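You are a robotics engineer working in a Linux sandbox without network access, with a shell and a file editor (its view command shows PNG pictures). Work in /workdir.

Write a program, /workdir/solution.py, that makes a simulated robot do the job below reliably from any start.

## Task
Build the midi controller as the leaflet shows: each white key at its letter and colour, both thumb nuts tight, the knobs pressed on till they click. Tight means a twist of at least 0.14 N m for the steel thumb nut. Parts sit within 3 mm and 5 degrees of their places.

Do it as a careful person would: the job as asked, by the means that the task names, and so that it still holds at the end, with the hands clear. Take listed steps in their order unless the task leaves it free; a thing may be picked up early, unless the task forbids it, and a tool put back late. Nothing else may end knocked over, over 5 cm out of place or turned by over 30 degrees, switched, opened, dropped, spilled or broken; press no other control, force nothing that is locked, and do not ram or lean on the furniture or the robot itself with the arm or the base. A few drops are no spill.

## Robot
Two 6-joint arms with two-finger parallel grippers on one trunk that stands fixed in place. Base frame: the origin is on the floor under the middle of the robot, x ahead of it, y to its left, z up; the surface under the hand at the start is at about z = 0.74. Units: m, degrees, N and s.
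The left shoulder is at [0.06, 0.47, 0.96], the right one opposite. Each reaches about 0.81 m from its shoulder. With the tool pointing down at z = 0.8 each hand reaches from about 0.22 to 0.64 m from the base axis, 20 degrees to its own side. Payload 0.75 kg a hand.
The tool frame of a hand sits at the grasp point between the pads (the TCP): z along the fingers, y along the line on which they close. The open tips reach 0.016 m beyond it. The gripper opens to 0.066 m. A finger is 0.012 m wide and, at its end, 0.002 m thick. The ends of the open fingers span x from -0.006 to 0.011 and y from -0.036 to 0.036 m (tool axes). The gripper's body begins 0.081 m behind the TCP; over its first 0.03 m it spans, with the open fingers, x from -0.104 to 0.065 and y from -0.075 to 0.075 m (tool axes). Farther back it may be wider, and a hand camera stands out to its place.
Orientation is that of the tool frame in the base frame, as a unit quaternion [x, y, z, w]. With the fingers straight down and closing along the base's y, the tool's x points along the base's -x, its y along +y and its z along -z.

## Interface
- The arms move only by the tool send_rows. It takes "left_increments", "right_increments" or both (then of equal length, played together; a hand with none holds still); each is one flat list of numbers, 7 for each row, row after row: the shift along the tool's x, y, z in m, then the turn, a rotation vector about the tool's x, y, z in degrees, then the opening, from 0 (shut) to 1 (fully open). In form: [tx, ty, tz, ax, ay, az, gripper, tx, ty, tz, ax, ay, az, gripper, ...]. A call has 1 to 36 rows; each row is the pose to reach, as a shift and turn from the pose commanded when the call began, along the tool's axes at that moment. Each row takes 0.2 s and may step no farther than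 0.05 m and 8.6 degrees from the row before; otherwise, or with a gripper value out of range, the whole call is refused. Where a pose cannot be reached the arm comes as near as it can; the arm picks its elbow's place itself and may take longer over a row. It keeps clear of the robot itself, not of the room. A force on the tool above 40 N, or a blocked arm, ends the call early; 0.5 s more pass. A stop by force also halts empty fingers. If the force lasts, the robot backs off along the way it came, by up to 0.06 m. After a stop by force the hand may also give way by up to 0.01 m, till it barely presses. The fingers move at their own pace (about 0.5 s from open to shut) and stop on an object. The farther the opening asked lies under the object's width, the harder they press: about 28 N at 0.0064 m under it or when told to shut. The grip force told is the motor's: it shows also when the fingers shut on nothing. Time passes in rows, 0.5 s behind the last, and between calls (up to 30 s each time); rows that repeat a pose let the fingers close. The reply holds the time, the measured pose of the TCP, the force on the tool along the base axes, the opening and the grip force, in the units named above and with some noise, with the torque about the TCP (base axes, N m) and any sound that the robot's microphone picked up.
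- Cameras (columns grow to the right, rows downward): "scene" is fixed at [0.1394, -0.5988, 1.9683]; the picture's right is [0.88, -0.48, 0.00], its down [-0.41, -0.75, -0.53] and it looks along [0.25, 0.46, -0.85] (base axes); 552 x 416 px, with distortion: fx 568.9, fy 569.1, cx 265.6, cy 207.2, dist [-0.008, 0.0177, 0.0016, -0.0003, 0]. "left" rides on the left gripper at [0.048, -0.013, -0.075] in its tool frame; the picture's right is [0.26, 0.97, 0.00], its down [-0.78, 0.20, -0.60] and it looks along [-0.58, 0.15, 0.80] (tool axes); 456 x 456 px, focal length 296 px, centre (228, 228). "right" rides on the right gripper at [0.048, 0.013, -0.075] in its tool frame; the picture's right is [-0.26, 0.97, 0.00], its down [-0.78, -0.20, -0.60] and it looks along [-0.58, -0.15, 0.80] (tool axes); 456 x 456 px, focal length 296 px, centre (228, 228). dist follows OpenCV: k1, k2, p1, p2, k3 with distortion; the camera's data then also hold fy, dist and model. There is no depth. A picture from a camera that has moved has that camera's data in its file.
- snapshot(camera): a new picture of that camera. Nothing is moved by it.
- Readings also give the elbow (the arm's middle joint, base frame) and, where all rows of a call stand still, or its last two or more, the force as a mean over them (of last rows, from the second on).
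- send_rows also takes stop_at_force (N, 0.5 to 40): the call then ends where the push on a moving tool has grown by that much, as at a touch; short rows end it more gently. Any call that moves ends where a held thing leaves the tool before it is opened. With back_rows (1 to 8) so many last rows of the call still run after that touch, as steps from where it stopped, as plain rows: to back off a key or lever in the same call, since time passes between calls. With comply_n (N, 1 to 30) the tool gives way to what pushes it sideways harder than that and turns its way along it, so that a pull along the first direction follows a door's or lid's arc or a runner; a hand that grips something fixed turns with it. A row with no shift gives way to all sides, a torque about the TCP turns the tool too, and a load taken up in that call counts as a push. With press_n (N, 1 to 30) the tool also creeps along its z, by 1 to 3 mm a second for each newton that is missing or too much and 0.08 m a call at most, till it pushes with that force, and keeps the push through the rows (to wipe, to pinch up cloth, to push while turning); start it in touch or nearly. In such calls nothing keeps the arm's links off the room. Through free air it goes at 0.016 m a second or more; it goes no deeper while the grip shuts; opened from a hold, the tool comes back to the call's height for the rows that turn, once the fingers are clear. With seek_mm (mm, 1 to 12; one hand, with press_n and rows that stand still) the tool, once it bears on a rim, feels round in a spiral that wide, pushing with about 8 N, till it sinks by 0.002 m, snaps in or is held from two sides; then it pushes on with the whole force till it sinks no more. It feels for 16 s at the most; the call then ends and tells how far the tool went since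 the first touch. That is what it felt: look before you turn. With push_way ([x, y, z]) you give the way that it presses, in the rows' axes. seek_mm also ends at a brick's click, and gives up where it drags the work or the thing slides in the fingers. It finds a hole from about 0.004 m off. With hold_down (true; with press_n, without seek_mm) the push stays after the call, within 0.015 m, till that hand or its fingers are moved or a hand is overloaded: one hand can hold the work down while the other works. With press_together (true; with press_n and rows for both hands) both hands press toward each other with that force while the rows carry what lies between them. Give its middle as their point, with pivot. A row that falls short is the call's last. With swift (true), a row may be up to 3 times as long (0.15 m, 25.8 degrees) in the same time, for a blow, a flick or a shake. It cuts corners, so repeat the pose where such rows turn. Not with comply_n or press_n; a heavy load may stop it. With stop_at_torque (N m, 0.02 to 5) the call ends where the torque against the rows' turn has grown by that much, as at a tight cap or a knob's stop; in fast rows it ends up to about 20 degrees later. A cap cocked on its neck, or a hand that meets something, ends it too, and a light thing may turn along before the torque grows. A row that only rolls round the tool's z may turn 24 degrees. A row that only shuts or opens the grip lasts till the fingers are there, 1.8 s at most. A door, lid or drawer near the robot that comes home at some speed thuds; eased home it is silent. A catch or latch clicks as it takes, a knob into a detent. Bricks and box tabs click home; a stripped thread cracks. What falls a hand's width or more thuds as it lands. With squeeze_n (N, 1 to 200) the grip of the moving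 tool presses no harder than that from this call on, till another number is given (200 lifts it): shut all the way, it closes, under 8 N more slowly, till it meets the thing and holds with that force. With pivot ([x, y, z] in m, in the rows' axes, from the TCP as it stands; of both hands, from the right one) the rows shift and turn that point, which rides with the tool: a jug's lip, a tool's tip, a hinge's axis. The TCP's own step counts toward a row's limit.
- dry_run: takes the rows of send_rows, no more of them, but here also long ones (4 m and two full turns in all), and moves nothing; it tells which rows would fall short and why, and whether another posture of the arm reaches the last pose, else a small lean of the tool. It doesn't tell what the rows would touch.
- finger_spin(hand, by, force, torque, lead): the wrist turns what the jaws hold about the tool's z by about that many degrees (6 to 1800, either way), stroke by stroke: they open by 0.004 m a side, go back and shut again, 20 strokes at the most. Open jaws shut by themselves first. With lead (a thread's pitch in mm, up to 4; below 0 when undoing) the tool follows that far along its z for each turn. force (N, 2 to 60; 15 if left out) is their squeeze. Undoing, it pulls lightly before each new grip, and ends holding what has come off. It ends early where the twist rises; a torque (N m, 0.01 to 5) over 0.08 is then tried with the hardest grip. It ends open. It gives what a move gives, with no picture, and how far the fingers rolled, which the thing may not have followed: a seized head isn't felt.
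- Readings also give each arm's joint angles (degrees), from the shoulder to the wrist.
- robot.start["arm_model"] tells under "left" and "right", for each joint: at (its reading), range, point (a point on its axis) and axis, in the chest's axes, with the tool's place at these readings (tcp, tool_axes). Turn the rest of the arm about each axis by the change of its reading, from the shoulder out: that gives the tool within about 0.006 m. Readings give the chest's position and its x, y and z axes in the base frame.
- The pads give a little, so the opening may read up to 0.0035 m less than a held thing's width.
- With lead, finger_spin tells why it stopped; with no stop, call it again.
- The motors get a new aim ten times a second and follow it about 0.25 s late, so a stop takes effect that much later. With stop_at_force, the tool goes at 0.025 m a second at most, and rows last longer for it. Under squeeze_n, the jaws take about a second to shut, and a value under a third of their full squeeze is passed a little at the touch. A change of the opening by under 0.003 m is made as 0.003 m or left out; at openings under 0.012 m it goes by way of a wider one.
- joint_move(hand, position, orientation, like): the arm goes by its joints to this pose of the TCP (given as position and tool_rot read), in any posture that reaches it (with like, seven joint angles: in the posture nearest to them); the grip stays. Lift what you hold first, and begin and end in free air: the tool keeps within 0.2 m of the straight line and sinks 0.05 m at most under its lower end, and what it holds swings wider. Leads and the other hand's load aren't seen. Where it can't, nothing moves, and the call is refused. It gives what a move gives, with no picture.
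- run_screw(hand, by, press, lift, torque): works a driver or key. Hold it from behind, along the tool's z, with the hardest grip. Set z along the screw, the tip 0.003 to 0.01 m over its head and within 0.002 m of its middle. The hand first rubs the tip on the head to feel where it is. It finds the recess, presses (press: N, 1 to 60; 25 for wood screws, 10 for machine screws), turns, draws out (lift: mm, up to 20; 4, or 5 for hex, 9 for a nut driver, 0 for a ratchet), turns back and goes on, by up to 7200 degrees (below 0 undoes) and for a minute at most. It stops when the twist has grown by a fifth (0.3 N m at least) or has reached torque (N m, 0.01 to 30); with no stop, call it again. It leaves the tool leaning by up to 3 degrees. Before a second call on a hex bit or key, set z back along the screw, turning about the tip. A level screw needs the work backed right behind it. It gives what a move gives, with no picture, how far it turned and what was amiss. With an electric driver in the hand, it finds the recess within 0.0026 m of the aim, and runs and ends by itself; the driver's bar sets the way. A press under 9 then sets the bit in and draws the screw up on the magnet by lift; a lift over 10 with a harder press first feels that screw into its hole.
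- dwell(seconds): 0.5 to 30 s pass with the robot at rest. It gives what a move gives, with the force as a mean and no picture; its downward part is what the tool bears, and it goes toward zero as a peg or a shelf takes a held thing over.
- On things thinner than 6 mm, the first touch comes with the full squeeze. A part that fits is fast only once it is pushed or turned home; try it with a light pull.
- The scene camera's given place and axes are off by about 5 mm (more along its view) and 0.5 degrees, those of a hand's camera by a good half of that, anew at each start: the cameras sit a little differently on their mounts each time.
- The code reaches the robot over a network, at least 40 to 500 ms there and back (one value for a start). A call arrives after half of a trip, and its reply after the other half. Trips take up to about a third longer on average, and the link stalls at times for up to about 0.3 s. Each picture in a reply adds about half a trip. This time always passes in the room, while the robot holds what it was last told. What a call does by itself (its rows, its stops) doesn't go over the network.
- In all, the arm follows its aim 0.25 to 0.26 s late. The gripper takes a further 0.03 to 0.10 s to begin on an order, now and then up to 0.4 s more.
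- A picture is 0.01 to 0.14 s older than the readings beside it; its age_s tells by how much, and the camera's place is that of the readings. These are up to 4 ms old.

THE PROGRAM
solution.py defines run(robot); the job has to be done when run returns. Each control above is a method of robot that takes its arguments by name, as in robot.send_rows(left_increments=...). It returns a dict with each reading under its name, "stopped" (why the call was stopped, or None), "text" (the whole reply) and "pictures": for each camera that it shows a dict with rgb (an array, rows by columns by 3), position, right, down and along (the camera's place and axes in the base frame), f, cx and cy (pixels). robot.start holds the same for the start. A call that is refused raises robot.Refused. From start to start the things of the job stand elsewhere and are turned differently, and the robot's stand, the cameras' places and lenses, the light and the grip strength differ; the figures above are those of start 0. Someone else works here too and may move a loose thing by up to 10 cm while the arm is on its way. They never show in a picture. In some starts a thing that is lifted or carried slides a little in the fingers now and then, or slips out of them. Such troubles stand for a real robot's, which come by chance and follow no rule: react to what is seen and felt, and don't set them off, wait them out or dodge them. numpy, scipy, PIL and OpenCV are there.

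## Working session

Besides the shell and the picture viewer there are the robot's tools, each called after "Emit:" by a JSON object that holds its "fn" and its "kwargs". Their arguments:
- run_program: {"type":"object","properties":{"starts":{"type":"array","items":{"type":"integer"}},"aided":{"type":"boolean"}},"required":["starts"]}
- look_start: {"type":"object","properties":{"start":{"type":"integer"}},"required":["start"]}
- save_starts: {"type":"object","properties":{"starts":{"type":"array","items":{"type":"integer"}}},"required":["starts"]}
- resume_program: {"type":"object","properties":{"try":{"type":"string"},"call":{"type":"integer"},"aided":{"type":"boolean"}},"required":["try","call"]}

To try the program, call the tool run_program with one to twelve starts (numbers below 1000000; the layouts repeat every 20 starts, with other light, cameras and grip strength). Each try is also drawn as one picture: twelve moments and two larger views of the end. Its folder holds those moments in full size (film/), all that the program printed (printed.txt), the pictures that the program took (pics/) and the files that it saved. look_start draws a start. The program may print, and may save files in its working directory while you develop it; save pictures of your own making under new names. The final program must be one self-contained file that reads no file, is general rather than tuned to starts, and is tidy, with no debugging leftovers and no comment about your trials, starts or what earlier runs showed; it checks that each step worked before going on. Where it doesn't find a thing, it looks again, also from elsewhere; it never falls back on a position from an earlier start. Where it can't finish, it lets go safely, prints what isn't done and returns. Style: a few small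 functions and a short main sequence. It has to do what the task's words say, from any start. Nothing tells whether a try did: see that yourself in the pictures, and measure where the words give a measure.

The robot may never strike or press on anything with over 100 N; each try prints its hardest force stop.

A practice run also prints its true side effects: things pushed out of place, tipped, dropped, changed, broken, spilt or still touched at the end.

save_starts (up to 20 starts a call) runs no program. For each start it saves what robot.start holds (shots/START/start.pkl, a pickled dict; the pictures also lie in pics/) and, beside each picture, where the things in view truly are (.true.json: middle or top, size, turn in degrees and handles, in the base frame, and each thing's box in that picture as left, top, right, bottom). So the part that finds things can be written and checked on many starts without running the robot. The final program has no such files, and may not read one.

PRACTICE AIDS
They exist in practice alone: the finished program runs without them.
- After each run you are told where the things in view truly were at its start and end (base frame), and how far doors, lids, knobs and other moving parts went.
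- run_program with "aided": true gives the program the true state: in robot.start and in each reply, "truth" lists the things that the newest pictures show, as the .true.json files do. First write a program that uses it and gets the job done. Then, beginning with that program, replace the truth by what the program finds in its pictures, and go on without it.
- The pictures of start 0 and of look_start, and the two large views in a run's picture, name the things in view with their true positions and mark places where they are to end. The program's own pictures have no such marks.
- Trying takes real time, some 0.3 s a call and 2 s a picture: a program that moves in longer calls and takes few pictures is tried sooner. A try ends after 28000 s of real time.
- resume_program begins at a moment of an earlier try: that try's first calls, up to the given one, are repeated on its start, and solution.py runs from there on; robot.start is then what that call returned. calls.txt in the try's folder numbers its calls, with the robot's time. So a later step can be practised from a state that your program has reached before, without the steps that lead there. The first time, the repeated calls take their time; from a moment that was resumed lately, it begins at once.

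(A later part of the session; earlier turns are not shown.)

```bash
cd /workdir; ls; ls src dev runs | head -150; wc -l src/*.py
```

```text
__pycache__
dev
pics
runs
shots
solution.py
src
src_v1
start0
v
dev:
a1.py
a2.py
a3.py
a4.py
a5.py
a6.py
b1.pkl
b1.py
b2.py
b3.py
b4.py
b5.py
b6.py
b7.py
b8.py
b9.py
base.py
c1.py
c2.py
c3.py
c4.py
c5.py
c6.py
c7.py
c8.py
cal.pkl
casem.py
devtools.py
ds.py
e1.py
e2.py
e3.py
e4.py
e5.py
e6.py
fake.py
jm.py
kin.py
lib.py
m1.py
m2.py
mk.sh
mkr.sh
mont.py
plot.py
res.py
state.py
state1.py
state2.py
truth.pkl
x1.py

runs:
002_start0
003_start2
004_start2
005_start0
005_start2
005_start33
005_start7
006_start2
007_start13
007_start15
007_start9
008_start0
008_start2
008_start8
009_start0
009_start1
009_start13
009_start14
009_start15
009_start18
009_start2
009_start3
009_start4
009_start6
009_start7
009_start8
010_start1

src:
a_geometry.py
b_vision.py
c_kinematics.py
d_kit.py
e_arm.py
f_find.py
g_bench.py
   82 src/a_geometry.py
  228 src/b_vision.py
   39 src/c_kinematics.py
  134 src/d_kit.py
  166 src/e_arm.py
  270 src/f_find.py
   26 src/g_bench.py
  945 total
```

```bash
cd /workdir; cat src/a_geometry.py src/b_vision.py src/c_kinematics.py
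```

```text
"""Builds the MIDI controller from its kit. Lengths are in mm, angles in degrees, poses are 4x4 matrices."""
import functools
import itertools

import cv2
import numpy as np
from scipy.optimize import least_squares
from scipy.spatial import ConvexHull
from scipy.spatial.transform import Rotation

# ---------------------------------------------------------------- geometry


def pose(rot=None, at=(0, 0, 0)):
    T = np.eye(4)
    T[:3, 3] = at
    if rot is not None:
        T[:3, :3] = rot
    return T


def shift(x=0, y=0, z=0):
    return pose(at=(x, y, z))


def turn(axis, angle):
    i, j = {'x': (1, 2), 'y': (2, 0), 'z': (0, 1)}[axis]
    T = np.eye(4)
    T[i, i] = T[j, j] = np.cos(np.radians(angle))
    T[j, i] = np.sin(np.radians(angle))
    T[i, j] = -T[j, i]
    return T


def inv(T):
    return pose(T[:3, :3].T, -T[:3, :3].T @ T[:3, 3])


def apply(T, points):
    return np.asarray(points, float) @ T[:3, :3].T + T[:3, 3]


def step(x):
    """The pose for a shift and a rotation vector."""
    return pose(Rotation.from_rotvec(x[3:], degrees=True).as_matrix(), x[:3])


def gap(A, B):
    """Shift and rotation vector that lead from A to B, in A's axes."""
    D = inv(A) @ B
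    return np.r_[D[:3, 3], Rotation.from_matrix(D[:3, :3]).as_rotvec(degrees=True)]


def norm(v):
    return np.linalg.norm(v, axis=-1)


def unit(v):
    return np.asarray(v, float) / np.maximum(norm(v), 1e-9)[..., None]


def heading(T):
    return np.degrees(np.arctan2(T[1, 0], T[0, 0]))


def wrap(angle):
    return (angle + 180) % 360 - 180


def rect(x0, x1, y0, y1):
    return [(x0, y0), (x1, y0), (x1, y1), (x0, y1)]


def circle(x, y, radius, n=16):
    a = np.arange(n) * 2 * np.pi / n
    return np.c_[x + radius * np.cos(a), y + radius * np.sin(a)]


def lifted(outline, z):
    return np.c_[outline, np.full(len(outline), z)]


# ---------------------------------------------------------------- fitting models to pictures

FOCAL, CENTRE, SIZE = 295.9, 228.0, 456
FINGER = [[(7.3, 0, 16.5), (-2.8, 0, 16.5), (7.3, 1.5, 16.5), (20.6, 28.5, -45), (-24, 2, -45), (-24, 28, -45), (12, 5, -45)],
          [(27, 6, -45), (27.5, 24, -44.5), (32, 6, -53), (32, 24, -53), (-30, 2, -75), (-30, 60, -75), (20, 42, -45),
           (22, 6, -68), (22, 50, -68)]]


class Shape:
    """A rigid thing: convex blocks that hide what is behind them, and the edges that a camera sees of it."""

    def __init__(self):
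        self.blocks, self.corners, self.rods = [], [], []
        self.edges, self.skin = np.zeros((0, 12)), np.zeros((0, 3))

    def hull(self, corners):
        hull = ConvexHull(corners)
        self.corners.append(hull.points)
        self.blocks.append(np.unique(hull.equations.round(6), axis=0))
        pairs = {tuple(sorted(pair)) for face in hull.simplices for pair in itertools.combinations(face, 2)}
        lines = [np.linspace(a, b, 2 + int(norm(b - a) / 8)) for a, b in hull.points[np.array(list(pairs))]]
        self.skin = np.unique(np.vstack([self.skin, *lines]), axis=0)

    def block(self, outline, z0, z1):
        self.hull(np.r_[lifted(outline, z0), lifted(outline, z1)])

    def edge(self, a, b, contrast=(0, 0, 0), spacing=2.5, facing=(0, 0, 0)):
        """contrast: the colour on the left of a -> b less the one on its right; zero takes any edge.
        With facing, the edge counts only when it is seen from that side."""
        a, b = np.array(a, float), np.array(b, float)
        n = max(1, int(norm(b - a) / spacing))
        along = (np.arange(n)[:, None] + 1) / (n + 1)
        self.edges = np.r_[self.edges, np.c_[a + along * (b - a), np.tile(np.r_[unit(b - a), unit(contrast), facing], (n, 1))]]

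    def loop(self, outline, z, contrast=(0, 0, 0), spacing=2.5):
        corners = lifted(outline, z)
        for a, b in zip(corners, np.roll(corners, -1, 0)):
            self.edge(a, b, contrast, spacing)

    def walls(self, outline, z0, z1, spacing=4):
        """The foot and the upright edges of a prism."""
        corners = lifted(outline, z0)
        for a, b in zip(corners, np.roll(corners, -1, 0)):
            self.edge(a, b, spacing=spacing, facing=np.cross(unit(b - a), (0, 0, 1)) - (0, 0, 0.25))
            if len(corners) < 10:
                self.edge(a, a + (0, 0, z1 - z0))

    def drum(self, radius, z0, z1, x=0, y=0):
        self.block(circle(x, y, radius), z0, z1)
        self.loop(circle(x, y, radius + 0.1, 24), z1)
        self.walls(circle(x, y, radius + 0.1, 24), z0, z1)
        self.rods.append((x, y, radius, z0, z1))

    def outline(self, eye):
        """Edge samples (place, direction, contrast) as they are seen from eye, with the flanks of round rods."""
        rows = [self.edges[((eye - self.edges[:, :3]) * self.edges[:, 9:]).sum(1) >= 0, :9]]
        for x, y, radius, z0, z1 in self.rods:
            to = eye[:2] - (x, y)
            if norm(to) > 2 * radius:
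                z = np.arange(z0 + 1, z1 - 0.5, 1.5)
                for s in (-1, 1):
                    a = np.arctan2(to[1], to[0]) + s * np.arccos(radius / norm(to))
                    row = np.tile(np.r_[x + radius * np.cos(a), y + radius * np.sin(a), 0, 0, 0, s, 0, 0, 0], (len(z), 1))
                    row[:, 2] = z
                    rows.append(row)
        rows = np.vstack(rows)
        ray = unit(eye - rows[:, :3])
        rows[abs(ray[:, 2]) < 0.2, 6:] = 0
        return rows[abs((ray * rows[:, 3:6]).sum(1)) < 0.93]

    def contains(self, points, swell=0):
        return np.any([(points @ planes[:, :3].T + planes[:, 3]).max(1) < swell for planes in self.blocks], axis=0)

    def touches(self, other, T, margin):
        """Whether the other shape, standing at T in this one's frame, comes within margin."""
        for a, points in ((self, apply(T, other.skin)), (other, apply(inv(T), self.skin))):
            points = points[((points > a.skin.min(0) - margin) & (points < a.skin.max(0) + margin)).all(1)]
            if len(points) and a.contains(points, margin).any():
                return True
        return False

    def hides(self, eye, points, swell=-0.15):
        hidden = np.zeros(len(points), bool)
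        for planes in self.blocks:
            near = planes[:, :3] @ eye + planes[:, 3] - swell
            far = points @ planes[:, :3].T + planes[:, 3] - swell
            cut = near / np.where(abs(near - far) < 1e-9, 1e-9, near - far)
            enter = np.where(near > 0, np.where(far < 0, cut, 2), 0).max(1)
            leave = np.where((near <= 0) & (far > 0), cut, 1).min(1)
            hidden |= enter < leave
        return hidden


def pixel(points):
    return CENTRE + FOCAL * points[..., :2] / np.maximum(points[..., 2:], 1)


def finger_mask(mount, opening, margin):
    mask = np.zeros((SIZE, SIZE), np.uint8)
    for piece, s in itertools.product(FINGER, (-1, 1)):
        corners = (np.array(piece) + (0, opening / 2, 0)) * (1, s, 1)
        cv2.fillConvexPoly(mask, cv2.convexHull(pixel(apply(inv(mount), corners)).round().astype(np.int32)), 1)
    return cv2.dilate(mask, cv2.getStructuringElement(cv2.MORPH_ELLIPSE, (2 * margin + 1,) * 2)) > 0


class View:
    """A picture with the camera's pose and the pixels that the fingers cover."""

    def __init__(self, rgb, camera, covered):
        self.rgb, self.camera, self.covered = rgb.astype(np.float32), camera, covered
        self.smooth, self.tints = cv2.GaussianBlur(self.rgb, (0, 0), 0.7), None

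    def colours(self, uv, image=None):
        flat = np.ascontiguousarray(uv.reshape(len(uv), -1, 2), np.float32)
        found = cv2.remap(self.smooth if image is None else image, flat, None, cv2.INTER_LINEAR, borderMode=cv2.BORDER_REPLICATE)
        return found.reshape(uv.shape[:-1] + (-1,))

    def shows(self, points, others=()):
        """Which of these points (base frame) are in the picture, clear of the fingers and of other things."""
        local = apply(inv(self.camera), points)
        uv = pixel(local)
        ok = (local[:, 2] > 20) & (abs(uv - CENTRE).max(1) < CENTRE - 4)
        ok[ok] = ~self.covered[tuple(uv[ok].round().astype(int).T[::-1])]
        for shape, T in others:
            ok[ok] = ~shape.hides(apply(inv(T), self.camera[:3, 3]), apply(inv(T), points[ok]), 1.0)
        return ok

    def edges(self, shape, T, others=()):
        """The shape's edge samples that should be visible when it stands at T."""
        eye = apply(inv(T), self.camera[:3, 3])
        rows = shape.outline(eye)
        rows = rows[self.shows(apply(T, rows[:, :3]), others)]
        return rows[~shape.hides(eye, rows[:, :3])]

    def project(self, rows, T):
        """Pixels of edge samples, their normals toward the edge's left, and how the pixels move with a step of T."""
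        M = inv(self.camera) @ T
        local = apply(M, rows[:, :3])
        uv = pixel(local)
        slope = np.concatenate([np.broadcast_to(np.eye(2), (len(rows), 2, 2)), -(local[:, :2] / local[:, 2:])[..., None]], 2)
        slope = slope @ M[:3, :3] * (FOCAL / local[:, 2, None, None])
        tangent = unit(np.einsum('nij,nj->ni', slope, rows[:, 3:6]))
        motion = np.concatenate([slope, np.cross(rows[:, None, :3], slope) * np.pi / 180], 2)
        return uv, tangent[:, ::-1] * (1, -1), motion


def strength(change, level, contrast):
    """How well a change of colour across an edge matches the expected contrast, from 0 to 1."""
    size = np.where(contrast.any(-1), (change * contrast).sum(-1), norm(change))
    return np.maximum(size, 0) / (level + 30)


def edge_candidates(view, uv, normal, contrast, reach):
    """Offsets and weights of the colour steps within reach pixels to both sides of each edge sample."""
    s = np.arange(-reach - 2, reach + 3.0)
    line = uv[:, None] + s[:, None] * normal[:, None]
    profile = sum(view.colours(line + k * normal[:, None, ::-1] * (1, -1)) for k in (-1.5, 0, 1.5)) / 3
    change = (profile[:, 2:] - profile[:, :-2]) / 2
    size = strength(change, 0, contrast[:, None])
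    a, b, c = size[:, :-2], size[:, 1:-1], size[:, 2:]
    offset = s[2:-2] + np.clip((c - a) / (2 * np.maximum(2 * b - a - c, 1e-6)), -0.5, 0.5)
    b = b * 30 / (profile[:, 2:-2].mean(2) + 30)
    return offset, ((size[:, 1:-1] >= a) & (size[:, 1:-1] > c)) * b ** 2 / (b ** 2 + 0.05 ** 2)


def slide(view, shape, T, span, swing, others=()):
    """Coarse search: the shift within span and the turn within swing, both level, at which most edges match."""
    rows = view.edges(shape, T, others)
    if len(rows) < 10:
        return T
    rows = rows[::1 + len(rows) // 160]
    uv, normal, motion = view.project(rows, T)
    level = T[:3, :3].T
    scale = [norm(motion[:, :, :3] @ level[:, 0]).mean(), norm(motion[:, :, 3:] @ level[:, 2]).max()]
    pitch = max(2.0, span * scale[0] / 10)
    blurred = cv2.GaussianBlur(view.rgb, (0, 0), 0.6 * pitch)
    table = np.dstack([np.gradient(blurred, axis=1) * pitch, np.gradient(blurred, axis=0) * pitch, blurred.mean(2)])
    table[view.covered, :6] = 0
    grid = [np.linspace(-r, r, 2 * int(np.ceil(r * k / pitch)) + 1) for r, k in ((span, scale[0]), (swing, scale[1] / 1.5))]
    best = (-1, None)
    for angle in grid[1]:
        moves = np.array([np.r_[level @ (x, y, 0), level[:, 2] * angle] for x in grid[0] for y in grid[0]])
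        at = np.clip(uv + np.einsum('nij,kj->kni', motion, moves), 0, SIZE - 1).round().astype(int)
        found = table[at[..., 1], at[..., 0]]
        size = strength(found[..., :3] * normal[:, :1] + found[..., 3:6] * normal[:, 1:], found[..., 6], rows[:, 6:])
        score = (size / (size + 0.15)).mean(1)
        if score.max() > best[0]:
            best = (score.max(), moves[score.argmax()])
    return T @ step(best[1])


class Fit:
    """A fitted pose, the share and number of edge samples that agree with it, and its information matrix."""

    def __init__(self, T, share=0.0, count=0, info=np.zeros((6, 6))):
        self.T, self.share, self.count, self.info, self.score = T, share, count, info, 0.0


def edge_terms(view, shape, T, others, reach):
    rows = view.edges(shape, T, others)
    if not len(rows):
        return np.zeros((0, 6)), *np.zeros((2, 0, 2 * reach + 3))
    uv, normal, motion = view.project(rows, T)
    return np.einsum('ni,nij->nj', normal, motion), *edge_candidates(view, uv, normal, rows[:, 6:], reach + 1)


def fit(views, shape, T, prior, spread, others=(), reaches=(8, 4, 2)):
    """Moves T till the shape's edges lie on those of the pictures; spread tells how far it may stray from prior."""
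    hold = np.diag(1 / np.array(spread, float) ** 2)
    for reach in reaches:
        J, offset, weight = map(np.vstack, zip(*[edge_terms(view, shape, T, others, reach) for view in views]))
        if len(J) < 8:
            return Fit(T)
        x, start, each = np.zeros(6), gap(prior, T), np.arange(len(J))
        for width in reach * np.array([0.8, 0.6, 0.45, 0.35]):
            miss = offset - (J @ x)[:, None]
            match = weight / (1 + (miss / width) ** 2) ** 2
            pick = match.argmax(1)
            w = match[each, pick] * 0.25
            info = J.T @ (J * w[:, None])
            x = np.linalg.solve(info + hold, J.T @ (w * offset[each, pick]) - hold @ start)
        T = T @ step(x)
    agree = (weight * (abs(offset - (J @ x)[:, None]) < 1.2)).max(1)
    result = Fit(T, agree.mean(), agree.sum(), info)
    result.soft = w.mean() * 4  # DEV
    return result


# ---------------------------------------------------------------- arm kinematics

SIGN = {'left': -1, 'right': 1}
UPPER, FORE, HAND, CRANK = 305.86, 300.0, 199.64, 11.227
DOWN = turn('y', 180)


def shoulder(side):
    return np.array([60.0, -470.0 * SIGN[side], 960.0])


def joint_frames(side, q):
    """The frames behind each of the six joints; the last one is the tool's."""
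    s = SIGN[side]
    links = (pose(at=shoulder(side)) @ turn('z', s * q[0]), turn('y', q[1] + CRANK), shift(z=UPPER) @ turn('y', q[2] - CRANK),
             shift(z=FORE) @ turn('z', s * q[3]), turn('y', q[4]), turn('z', s * q[5]) @ shift(z=HAND))
    return list(itertools.accumulate(links, np.matmul))


def forward(side, q):
    return joint_frames(side, q)[-1]


def stretch(side, T):
    return norm(T[:3, 3] - HAND * T[:3, 2] - shoulder(side))


def inverse(side, T):
    wrist = T[:3, 3] - HAND * T[:3, 2] - shoulder(side)
    d = np.clip(norm(wrist), 50, UPPER + FORE - 0.5)
    bend = np.degrees(np.arccos((d * d - UPPER ** 2 - FORE ** 2) / (2 * UPPER * FORE)))
    up = np.degrees(np.arctan2(norm(wrist[:2]), wrist[2]) - np.arccos((d * d + UPPER ** 2 - FORE ** 2) / (2 * UPPER * d)))
    azimuth = np.degrees(np.arctan2(wrist[1], wrist[0]))
    R = inv(turn('z', azimuth) @ turn('y', up + bend)) @ T
    a, b, c = np.degrees([np.arctan2(R[1, 2], R[0, 2]), np.arccos(np.clip(R[2, 2], -1, 1)), np.arctan2(R[2, 1], -R[2, 0])])
    s = SIGN[side]
    return np.array([s * azimuth, up - CRANK, bend + CRANK, s * a, b, s * c])
```

```bash
cd /workdir; cat src/d_kit.py src/e_arm.py
```

```text
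# ---------------------------------------------------------------- the kit
# A part's origin is the middle of its underside, x runs along it. The case's x runs from its letters to its hinge pins.

MAT_Z, TABLE_Z = 749.0, 740.0
BRIGHT, DARK, RED = (1, 1, 1), (-1, -1, -1), (1, -0.5, -0.5)
PITCH, HINGE_X, HOLE_X, KEY_BED, HINGE_TIP = 23.5, 59.55, 61.95, 19.5, 39.0
STUD_X, STUD_Y, STUD_TIP, CHEEK_TOP = 55.55, 106.5, 60.5, 39.5
# letter: label colour, the label's hue against the mat, and the two sides of the key's shank
WHITE_KEYS = {'C': ((200, 50, 50), (1.10, 0.02), -1.65, 11.05), 'D': ((235, 130, 45), (0.62, -0.52), -6.33, 6.33),
              'E': ((235, 200, 55), (0.27, -0.80), -11.05, 1.65), 'F': ((80, 170, 70), (-0.40, -0.42), -0.95, 11.05),
              'G': ((50, 165, 165), (-0.52, 0.12), -4.34, 7.67), 'A': ((60, 100, 190), (-0.20, 0.56), -7.67, 4.34),
              'B': ((150, 70, 185), (0.52, 0.70), -11.05, 0.95), 'high C': ((230, 100, 150), (0.64, 0.28), -11.05, 11.05)}
BLACK_KEYS = {'C#': 72.83, 'D#': 44.65, 'F#': 3.36, 'G#': -23.5, 'A#': -50.36}
SHAFTS, SHAFT_Y, RAIL_TOP, SHAFT_TIP = {'orange': -66.3, 'green': -26.3}, 2.2, 9.5, 23.0


def label_y(letter):
    return (3.5 - list(WHITE_KEYS).index(letter)) * PITCH


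def case_shape():
    s = Shape()
    for side in (-1, 1):
        s.block(rect(-87.1, 78.05, 95.2 * side, 117.8 * side), 0, 38.9)
        s.block(circle(STUD_X, STUD_Y * side, 2.5, 6), 38, STUD_TIP)
        top = lifted([(-87.1, 95.4 * side), (-87.1, 117.65 * side), (78.05, 117.65 * side), (78.05, 95.4 * side)][::-side], 38.9)
        for i in range(4):
            s.edge(top[i], top[(i + 1) % 4], (1, -0.8, -0.2) if i < 3 else (1, 0, -0.5), 4)
    for x0, x1, z, contrast in ((-60.35, -48.5, 19.55, RED), (2.55, 12.45, 19.55, RED), (51.6, 67.2, 19.4, BRIGHT)):
        s.block(rect(x0, x1, -94.45, 94.45), 0, z)
        s.loop(rect(x0, x1, -94.45, 94.45), z, contrast)
    for x0, x1, z in ((69.3, 78.5, 38.7), (-87.4, -74.9, 19.0), (-87, 78, 9.0)):
        s.block(rect(x0, x1, -94.45, 94.45), 0, z)
    for letter, (colour, _, _, _) in WHITE_KEYS.items():
        s.loop(rect(-85.65, -75.65, label_y(letter) - 6, label_y(letter) + 6), 19.0, np.array(colour) - 0.7 * np.mean(colour))
    return s


def white_key_shape(letter):
    colour, _, y0, y1 = WHITE_KEYS[letter]
    s = Shape()
    s.block(rect(-69.9, -25.1, -11.05, 11.05), 0, 15)
    s.block(rect(-30, 69.9, y0, y1), 0, 15)
    outline = list(dict.fromkeys([(-69.9, -11.05), (-25.1, -11.05), (-25.1, y0), (69.9, y0), (69.9, y1), (-25.1, y1), (-25.1, 11.05), (-69.9, 11.05)]))
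    top = lifted(outline, 15)
    for a, b in zip(top, np.roll(top, -1, 0)):
        s.edge(a, b, BRIGHT, 2.5 if a[1] == b[1] else 1.5)
    s.walls(outline, 0, 15, 6)
    s.loop(rect(-63, -53, -6, 6), 15, np.array(colour) - 230, 2)
    s.loop(circle(HOLE_X, (y0 + y1) / 2, 2.58, 12), 15, DARK)
    return s


def black_key_shape():
    s = Shape()
    s.block(rect(-46.8, 46.8, -5.8, 5.8), 0, 14.8)
    s.block(rect(-45.3, 8.8, -4.9, 4.9), 10, 24.8)
    s.loop(rect(-46.8, 46.8, -5.8, 5.8), 14.8)
    s.loop(rect(-45.3, 8.8, -4.9, 4.9), 24.8)
    s.walls(rect(-46.8, 46.8, -5.8, 5.8), 0, 14.8, 2.5)
    for x, y in rect(-45.3, 8.8, -4.9, 4.9):
        s.edge((x, y, 14.8), (x, y, 24.8))
    s.loop(circle(38.9, 0, 2.58, 12), 14.8, DARK)
    return s


def strip_shape():
    s = Shape()
    s.block(rect(-94.1, 94.1, -10.2, 10.2), 0, 2)
    s.block(rect(-91.8, 91.8, -6.8, 6.8), 1, 5)
    s.block(rect(-88, 88, -4, 4), 4, 8.5)
    s.loop(rect(-94.1, 94.1, -10.2, 10.2), 2, (-1, 0.6, -0.4), 2)
    s.loop(rect(-91.8, 91.8, -6.8, 6.8), 5, (1, -0.3, 0.7), 2)
    return s


def rail_shape():
    s = Shape()
    s.block(rect(-118, 118, -23, 23), 0, RAIL_TOP)
    s.loop(rect(-118, 118, -23, 23), RAIL_TOP, (-1, 0, 1))
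    s.walls(rect(-118, 118, -23, 23), 0, RAIL_TOP, 8)
    s.loop(rect(12.25, 78.35, -4.2, 15.85), RAIL_TOP, spacing=1.5)
    for x in (-STUD_Y, STUD_Y):
        s.loop(circle(x, 0, 3.28, 14), RAIL_TOP, DARK)
    for x in SHAFTS.values():
        s.block(circle(x, SHAFT_Y, 2.76, 8), RAIL_TOP - 1, SHAFT_TIP)
        s.loop(circle(x, SHAFT_Y, 2.76, 8), SHAFT_TIP - 0.3)
    return s


def round_shape(drums, holes):
    s = Shape()
    for radius, z0, z1 in drums:
        s.drum(radius, z0, z1)
    for z in holes:
        s.loop(circle(0, 0, 3.1, 16)[::1 if z else -1], z, DARK)
    return s


CASE = case_shape()
# The ways that a long (False) or a round (True) part can lie, each with its odds.
RESTS = {False: [([np.eye(4)], 1), ([turn('x', 22), turn('x', -22)], 0.95), ([turn('x', a) for a in (90, -90, 180)], 0.75)],
         True: [([np.eye(4)], 1.2), ([turn('x', 180)] + [turn('z', a) @ turn('y', 90) for a in range(0, 180, 30)], 1.1)]}


class Part:
    """kind is white, black, strip, rail, nut or knob; seat is its place in the case; T is where it is, if known."""

    def __init__(self, name, kind, shape, colour, seat):
        self.name, self.kind, self.shape, self.colour, self.seat = name, kind, shape, colour, seat
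        self.round = kind in ('nut', 'knob')
        self.corners = np.vstack(shape.corners)
        self.middle = (self.corners.min(0) + self.corners.max(0)) / 2
        spots = np.random.default_rng(0).uniform(self.corners.min(0), self.corners.max(0), (400, 3))
        self.inside = spots[shape.contains(spots, -0.9)][:60]
        self.T, self.seated = None, False


def kit():
    """The parts in the leaflet's order."""
    across = turn('z', -90)
    rail = shift(STUD_X, 0, CHEEK_TOP) @ across
    parts = [Part('contact strip', 'strip', strip_shape(), 'strip', shift(-22.5, 0, 9) @ across)]
    parts += [Part(letter + ' key', 'white', white_key_shape(letter), 'white', shift(HINGE_X - HOLE_X, label_y(letter), KEY_BED))
              for letter in WHITE_KEYS]
    parts += [Part(name + ' key', 'black', black_key_shape(), 'black', shift(HINGE_X - 38.9, y, KEY_BED)) for name, y in BLACK_KEYS.items()]
    parts += [Part('control rail', 'rail', rail_shape(), 'blue', rail)]
    parts += [Part(side + ' thumb nut', 'nut', round_shape([(7, 0, 5), (10, 5, 16)], (0, 16)), 'steel', rail @ shift(STUD_Y * SIGN[side], 0, RAIL_TOP))
              for side in SIGN]
    parts += [Part(colour + ' knob', 'knob', round_shape([(9, 0, 17)], (0,)), colour, rail @ shift(x, SHAFT_Y, RAIL_TOP + 3))
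              for colour, x in SHAFTS.items()]
    return parts


# ---------------------------------------------------------------- the arms

# How far the joints' zero points, the camera's mount and the arm's base may be from their nominal values.
ERROR_SPREAD = np.array([0.01, 1, 1, 4, 2, 3, 2, 2, 5, 0.3, 0.3, 0.3, 30, 30, 2, 0.5, 0.5, 6])
JOINT_LOW, JOINT_HIGH = np.array([-120, -60, -30, -85, 8, -170]), np.array([120, 100, 150, 85, 118, 170])
FULL_OPENING, FULL_STRETCH = 66.0, 598.0


def vector(values):
    return [float(v) for v in np.ravel(values)]


def reading_pose(reply, side):
    return pose(Rotation.from_quat(reply[side + '_tool_rot']).as_matrix(), np.array(reply[side + '_position']) * 1000)


def camera_pose(picture):
    axes = np.array([picture['right'], picture['down'], picture['along']]).T
    return pose(Rotation.from_matrix(axes).as_matrix(), np.array(picture['position']) * 1000)


def friction(q):
    """Where the joints come to rest against their aims: a droop under gravity, give or take the friction."""
    out = (UPPER * np.sin(np.radians(q[1] + CRANK)) + FORE * np.sin(np.radians(q[1] + q[2]))) / 580
    return np.array([0, 1.35 * out, 0.4, 0, 0, 0]), np.array([0.3, 0.3 + 0.5 * out, 0.35, 0.1, 0.1, 0.25])


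class Arm:
    """One arm. Poses are true ones: the readings are corrected by what calibration has found."""

    def __init__(self, robot, side):
        self.robot, self.side = robot, side
        self.nominal_mount = shift(48.2, 12.75 * SIGN[side], -74.6) @ turn('z', 14.85 * SIGN[side] - 90) @ turn('x', 36.68) @ turn('z', 180)
        self.camera_bias = (camera_pose(robot.start['pictures'][side]) - reading_pose(robot.start, side) @ self.nominal_mount)[:3, 3]
        self.base, self.mount, self.zero = self.corrections(np.zeros(18))
        self.margin, self.mat_colour = 14, np.array([85.0, 90.0, 73.0])
        self.grip, self.held, self.in_hand, self.way = FULL_OPENING, None, None, np.zeros(6)
        self.note(robot.start, lost=True)

    def corrections(self, error):
        at = pose(at=shoulder(self.side))
        return at @ step(error[12:]) @ inv(at), self.nominal_mount @ step(error[6:12]), error[:6]

    def note(self, reply, lost=False):
        self.reply, read = reply, reading_pose(reply, self.side)
        self.q = inverse(self.side, read)
        self.opening = reply[self.side + '_gripper_width'] * 1000
        self.force = np.array(reply[self.side + '_contact_force'])
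        if lost or reply.get('stopped'):
            self.commanded, self.planned, self.synced = read, self.q, False

    def tool(self, q=None):
        return self.base @ forward(self.side, (self.q if q is None else q) + self.zero)

    def joints(self, T):
        return inverse(self.side, inv(self.base) @ T) - self.zero

    def reaches(self, T, spare=0):
        q = self.joints(T)
        return stretch(self.side, inv(self.base) @ T) < FULL_STRETCH - spare and (q > JOINT_LOW).all() and (q < JOINT_HIGH).all()

    def send(self, aims, **options):
        """Plays joint aims as rows; returns why the call was stopped, if it was."""
        for k in range(0, len(aims), 16):
            poses = [forward(self.side, q) for q in aims[k:k + 16]]
            rows = [np.r_[gap(self.commanded, T) / (1000, 1000, 1000, 1, 1, 1), self.grip / FULL_OPENING] for T in poses]
            self.commanded = poses[-1]
            self.note(self.robot.send_rows(**{self.side + '_increments': vector(rows)}, **options))
            if self.reply['stopped']:
                return self.reply['stopped']
        return None

    def aim(self, q):
        """The aim that brings the joints to q from where they were last headed, against droop and friction."""
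        droop, drag = friction(q)
        moved = q - self.planned
        self.way = np.where(abs(moved) > 0.02, np.sign(moved), self.way)
        self.planned = q
        aim = q - droop + drag * self.way
        aim[2] = max(aim[2], CRANK + 9)
        return aim

    def follow(self, path, rest=0, **options):
        """Goes through the joint positions of path, in rows short enough for the robot, and stands for rest rows."""
        aims, last = [], inverse(self.side, self.commanded)
        for q in path:
            aim = self.aim(q)
            d = gap(forward(self.side, last), forward(self.side, aim))
            n = int(max(norm(d[:3]) / 42, norm(d[3:]) / 7.8)) + 1
            aims += [last + (aim - last) * (i + 1) / n for i in range(n)]
            last = aim
        return self.send(aims + [last] * rest, **options)

        self.grip = min(opening, FULL_OPENING)
        self.follow([], rest=3)

    def resync(self):
        """Makes the commanded pose known again, after a stop or a call in which the robot chose its own way."""
        if not self.synced:
            T = forward(self.side, self.q - friction(self.q)[0])
            self.note(self.robot.joint_move(hand=self.side, position=vector(T[:3, 3] / 1000), like=self.reply[self.side + '_joint angles'],
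                                            orientation=vector(Rotation.from_matrix(T[:3, :3]).as_quat())))
            self.commanded, self.planned, self.way, self.synced = T, self.q, np.zeros(6), True

    def line(self, goal, stride=15, start=None):
        start = self.tool(self.planned) if start is None else start
        d = gap(start, goal)
        n = int(max(norm(d[:3]) / stride, norm(d[3:]) / 6)) + 1
        return [self.joints(start @ step(d * (i + 1) / n)) for i in range(n)]

    def raised(self, T, floor):
        """T, lifted till the hand and what it holds are above floor, and drawn in if that is out of reach."""
        points = HAND_POINTS if self.held is None else np.r_[HAND_POINTS, apply(self.in_hand, self.held.corners)]
        T = shift(z=max(0, floor - apply(T, points)[:, 2].min())) @ T
        inward = unit((shoulder(self.side) - T[:3, 3] + HAND * T[:3, 2]) * (1, 1, 0))
        return pose(at=inward * 1.1 * max(0, stretch(self.side, inv(self.base) @ T) - FULL_STRETCH)) @ T

    def travel(self, goal, floor=MAT_Z + 85):
        """Goes up, over at a height that clears the kit, and down to goal."""
        if not self.synced:
            self.follow(self.line(self.raised(self.tool(), floor), 30))
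            self.resync()
        start, end = self.raised(self.tool(self.planned), floor), self.raised(goal, floor)
        a, b = self.joints(start), self.joints(end)
        n = int(abs((b - a) / (3.5, 4, 5, 7, 7, 7.3)).max()) + 1
        over = [self.joints(self.raised(self.tool(a + (b - a) * (i + 1) / n), floor)) for i in range(n)]
        return self.follow(self.line(start, 30) + over + self.line(goal, 25, end), rest=2)

    def look(self):
        picture = self.robot.snapshot(camera=self.side)['pictures'][self.side]
        q = inverse(self.side, pose(at=-self.camera_bias) @ camera_pose(picture) @ inv(self.nominal_mount))
        view = View(picture['rgb'], self.tool(q) @ self.mount, finger_mask(self.mount, self.opening, self.margin))
        view.q, view.tool, view.arm = q, self.tool(q), self
        return view


@functools.cache
def hand_shape(opening):
    s = Shape()
    for side in (-1, 1):
        def slab(x0, x1, thickness, z):
            return lifted(rect(x0, x1, side * opening / 2, side * (opening / 2 + thickness)), z)
        s.hull(np.r_[slab(-2.8, 7.5, 2, 16.5), slab(-24, 20.6, 28, -45)])
        s.hull(np.r_[slab(-24, 28, 28, -45), slab(-32, 32, 42, -81)])
    s.block(rect(-104, 65, -75, 75), -111, -81)
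    return s


HAND_POINTS = np.array([(x, y, -81) for x in (-104, 65) for y in (-75, 75)] + [(x, y, 16) for x in (-3, 8) for y in (-35, 35)])


def viewpoints(arm, target, distance, floor, rolls=range(0, 360, 30)):
    """Poses that show target where the fingers leave the picture free, each with its look's slant from the vertical."""
    ray = arm.mount[:3, :3] @ unit((0, -0.3, 1))
    upright = pose(Rotation.align_vectors([(0, 0, 1)], [ray])[0].as_matrix()) @ pose(at=-arm.mount[:3, 3] - distance * ray)
    found = []
    for slant, azimuth in [(0, 0)] + list(itertools.product((10, 20, 30, 40, 50), range(0, 360, 20))):
        lean = pose(at=target) @ turn('z', azimuth) @ turn('y', slant) @ turn('z', -azimuth)
        for roll in rolls:
            T = lean @ turn('z', roll) @ DOWN @ upright
            if apply(T, HAND_POINTS)[:, 2].min() > floor and arm.reaches(T, 8):
                found.append((slant, T))
    return found
```

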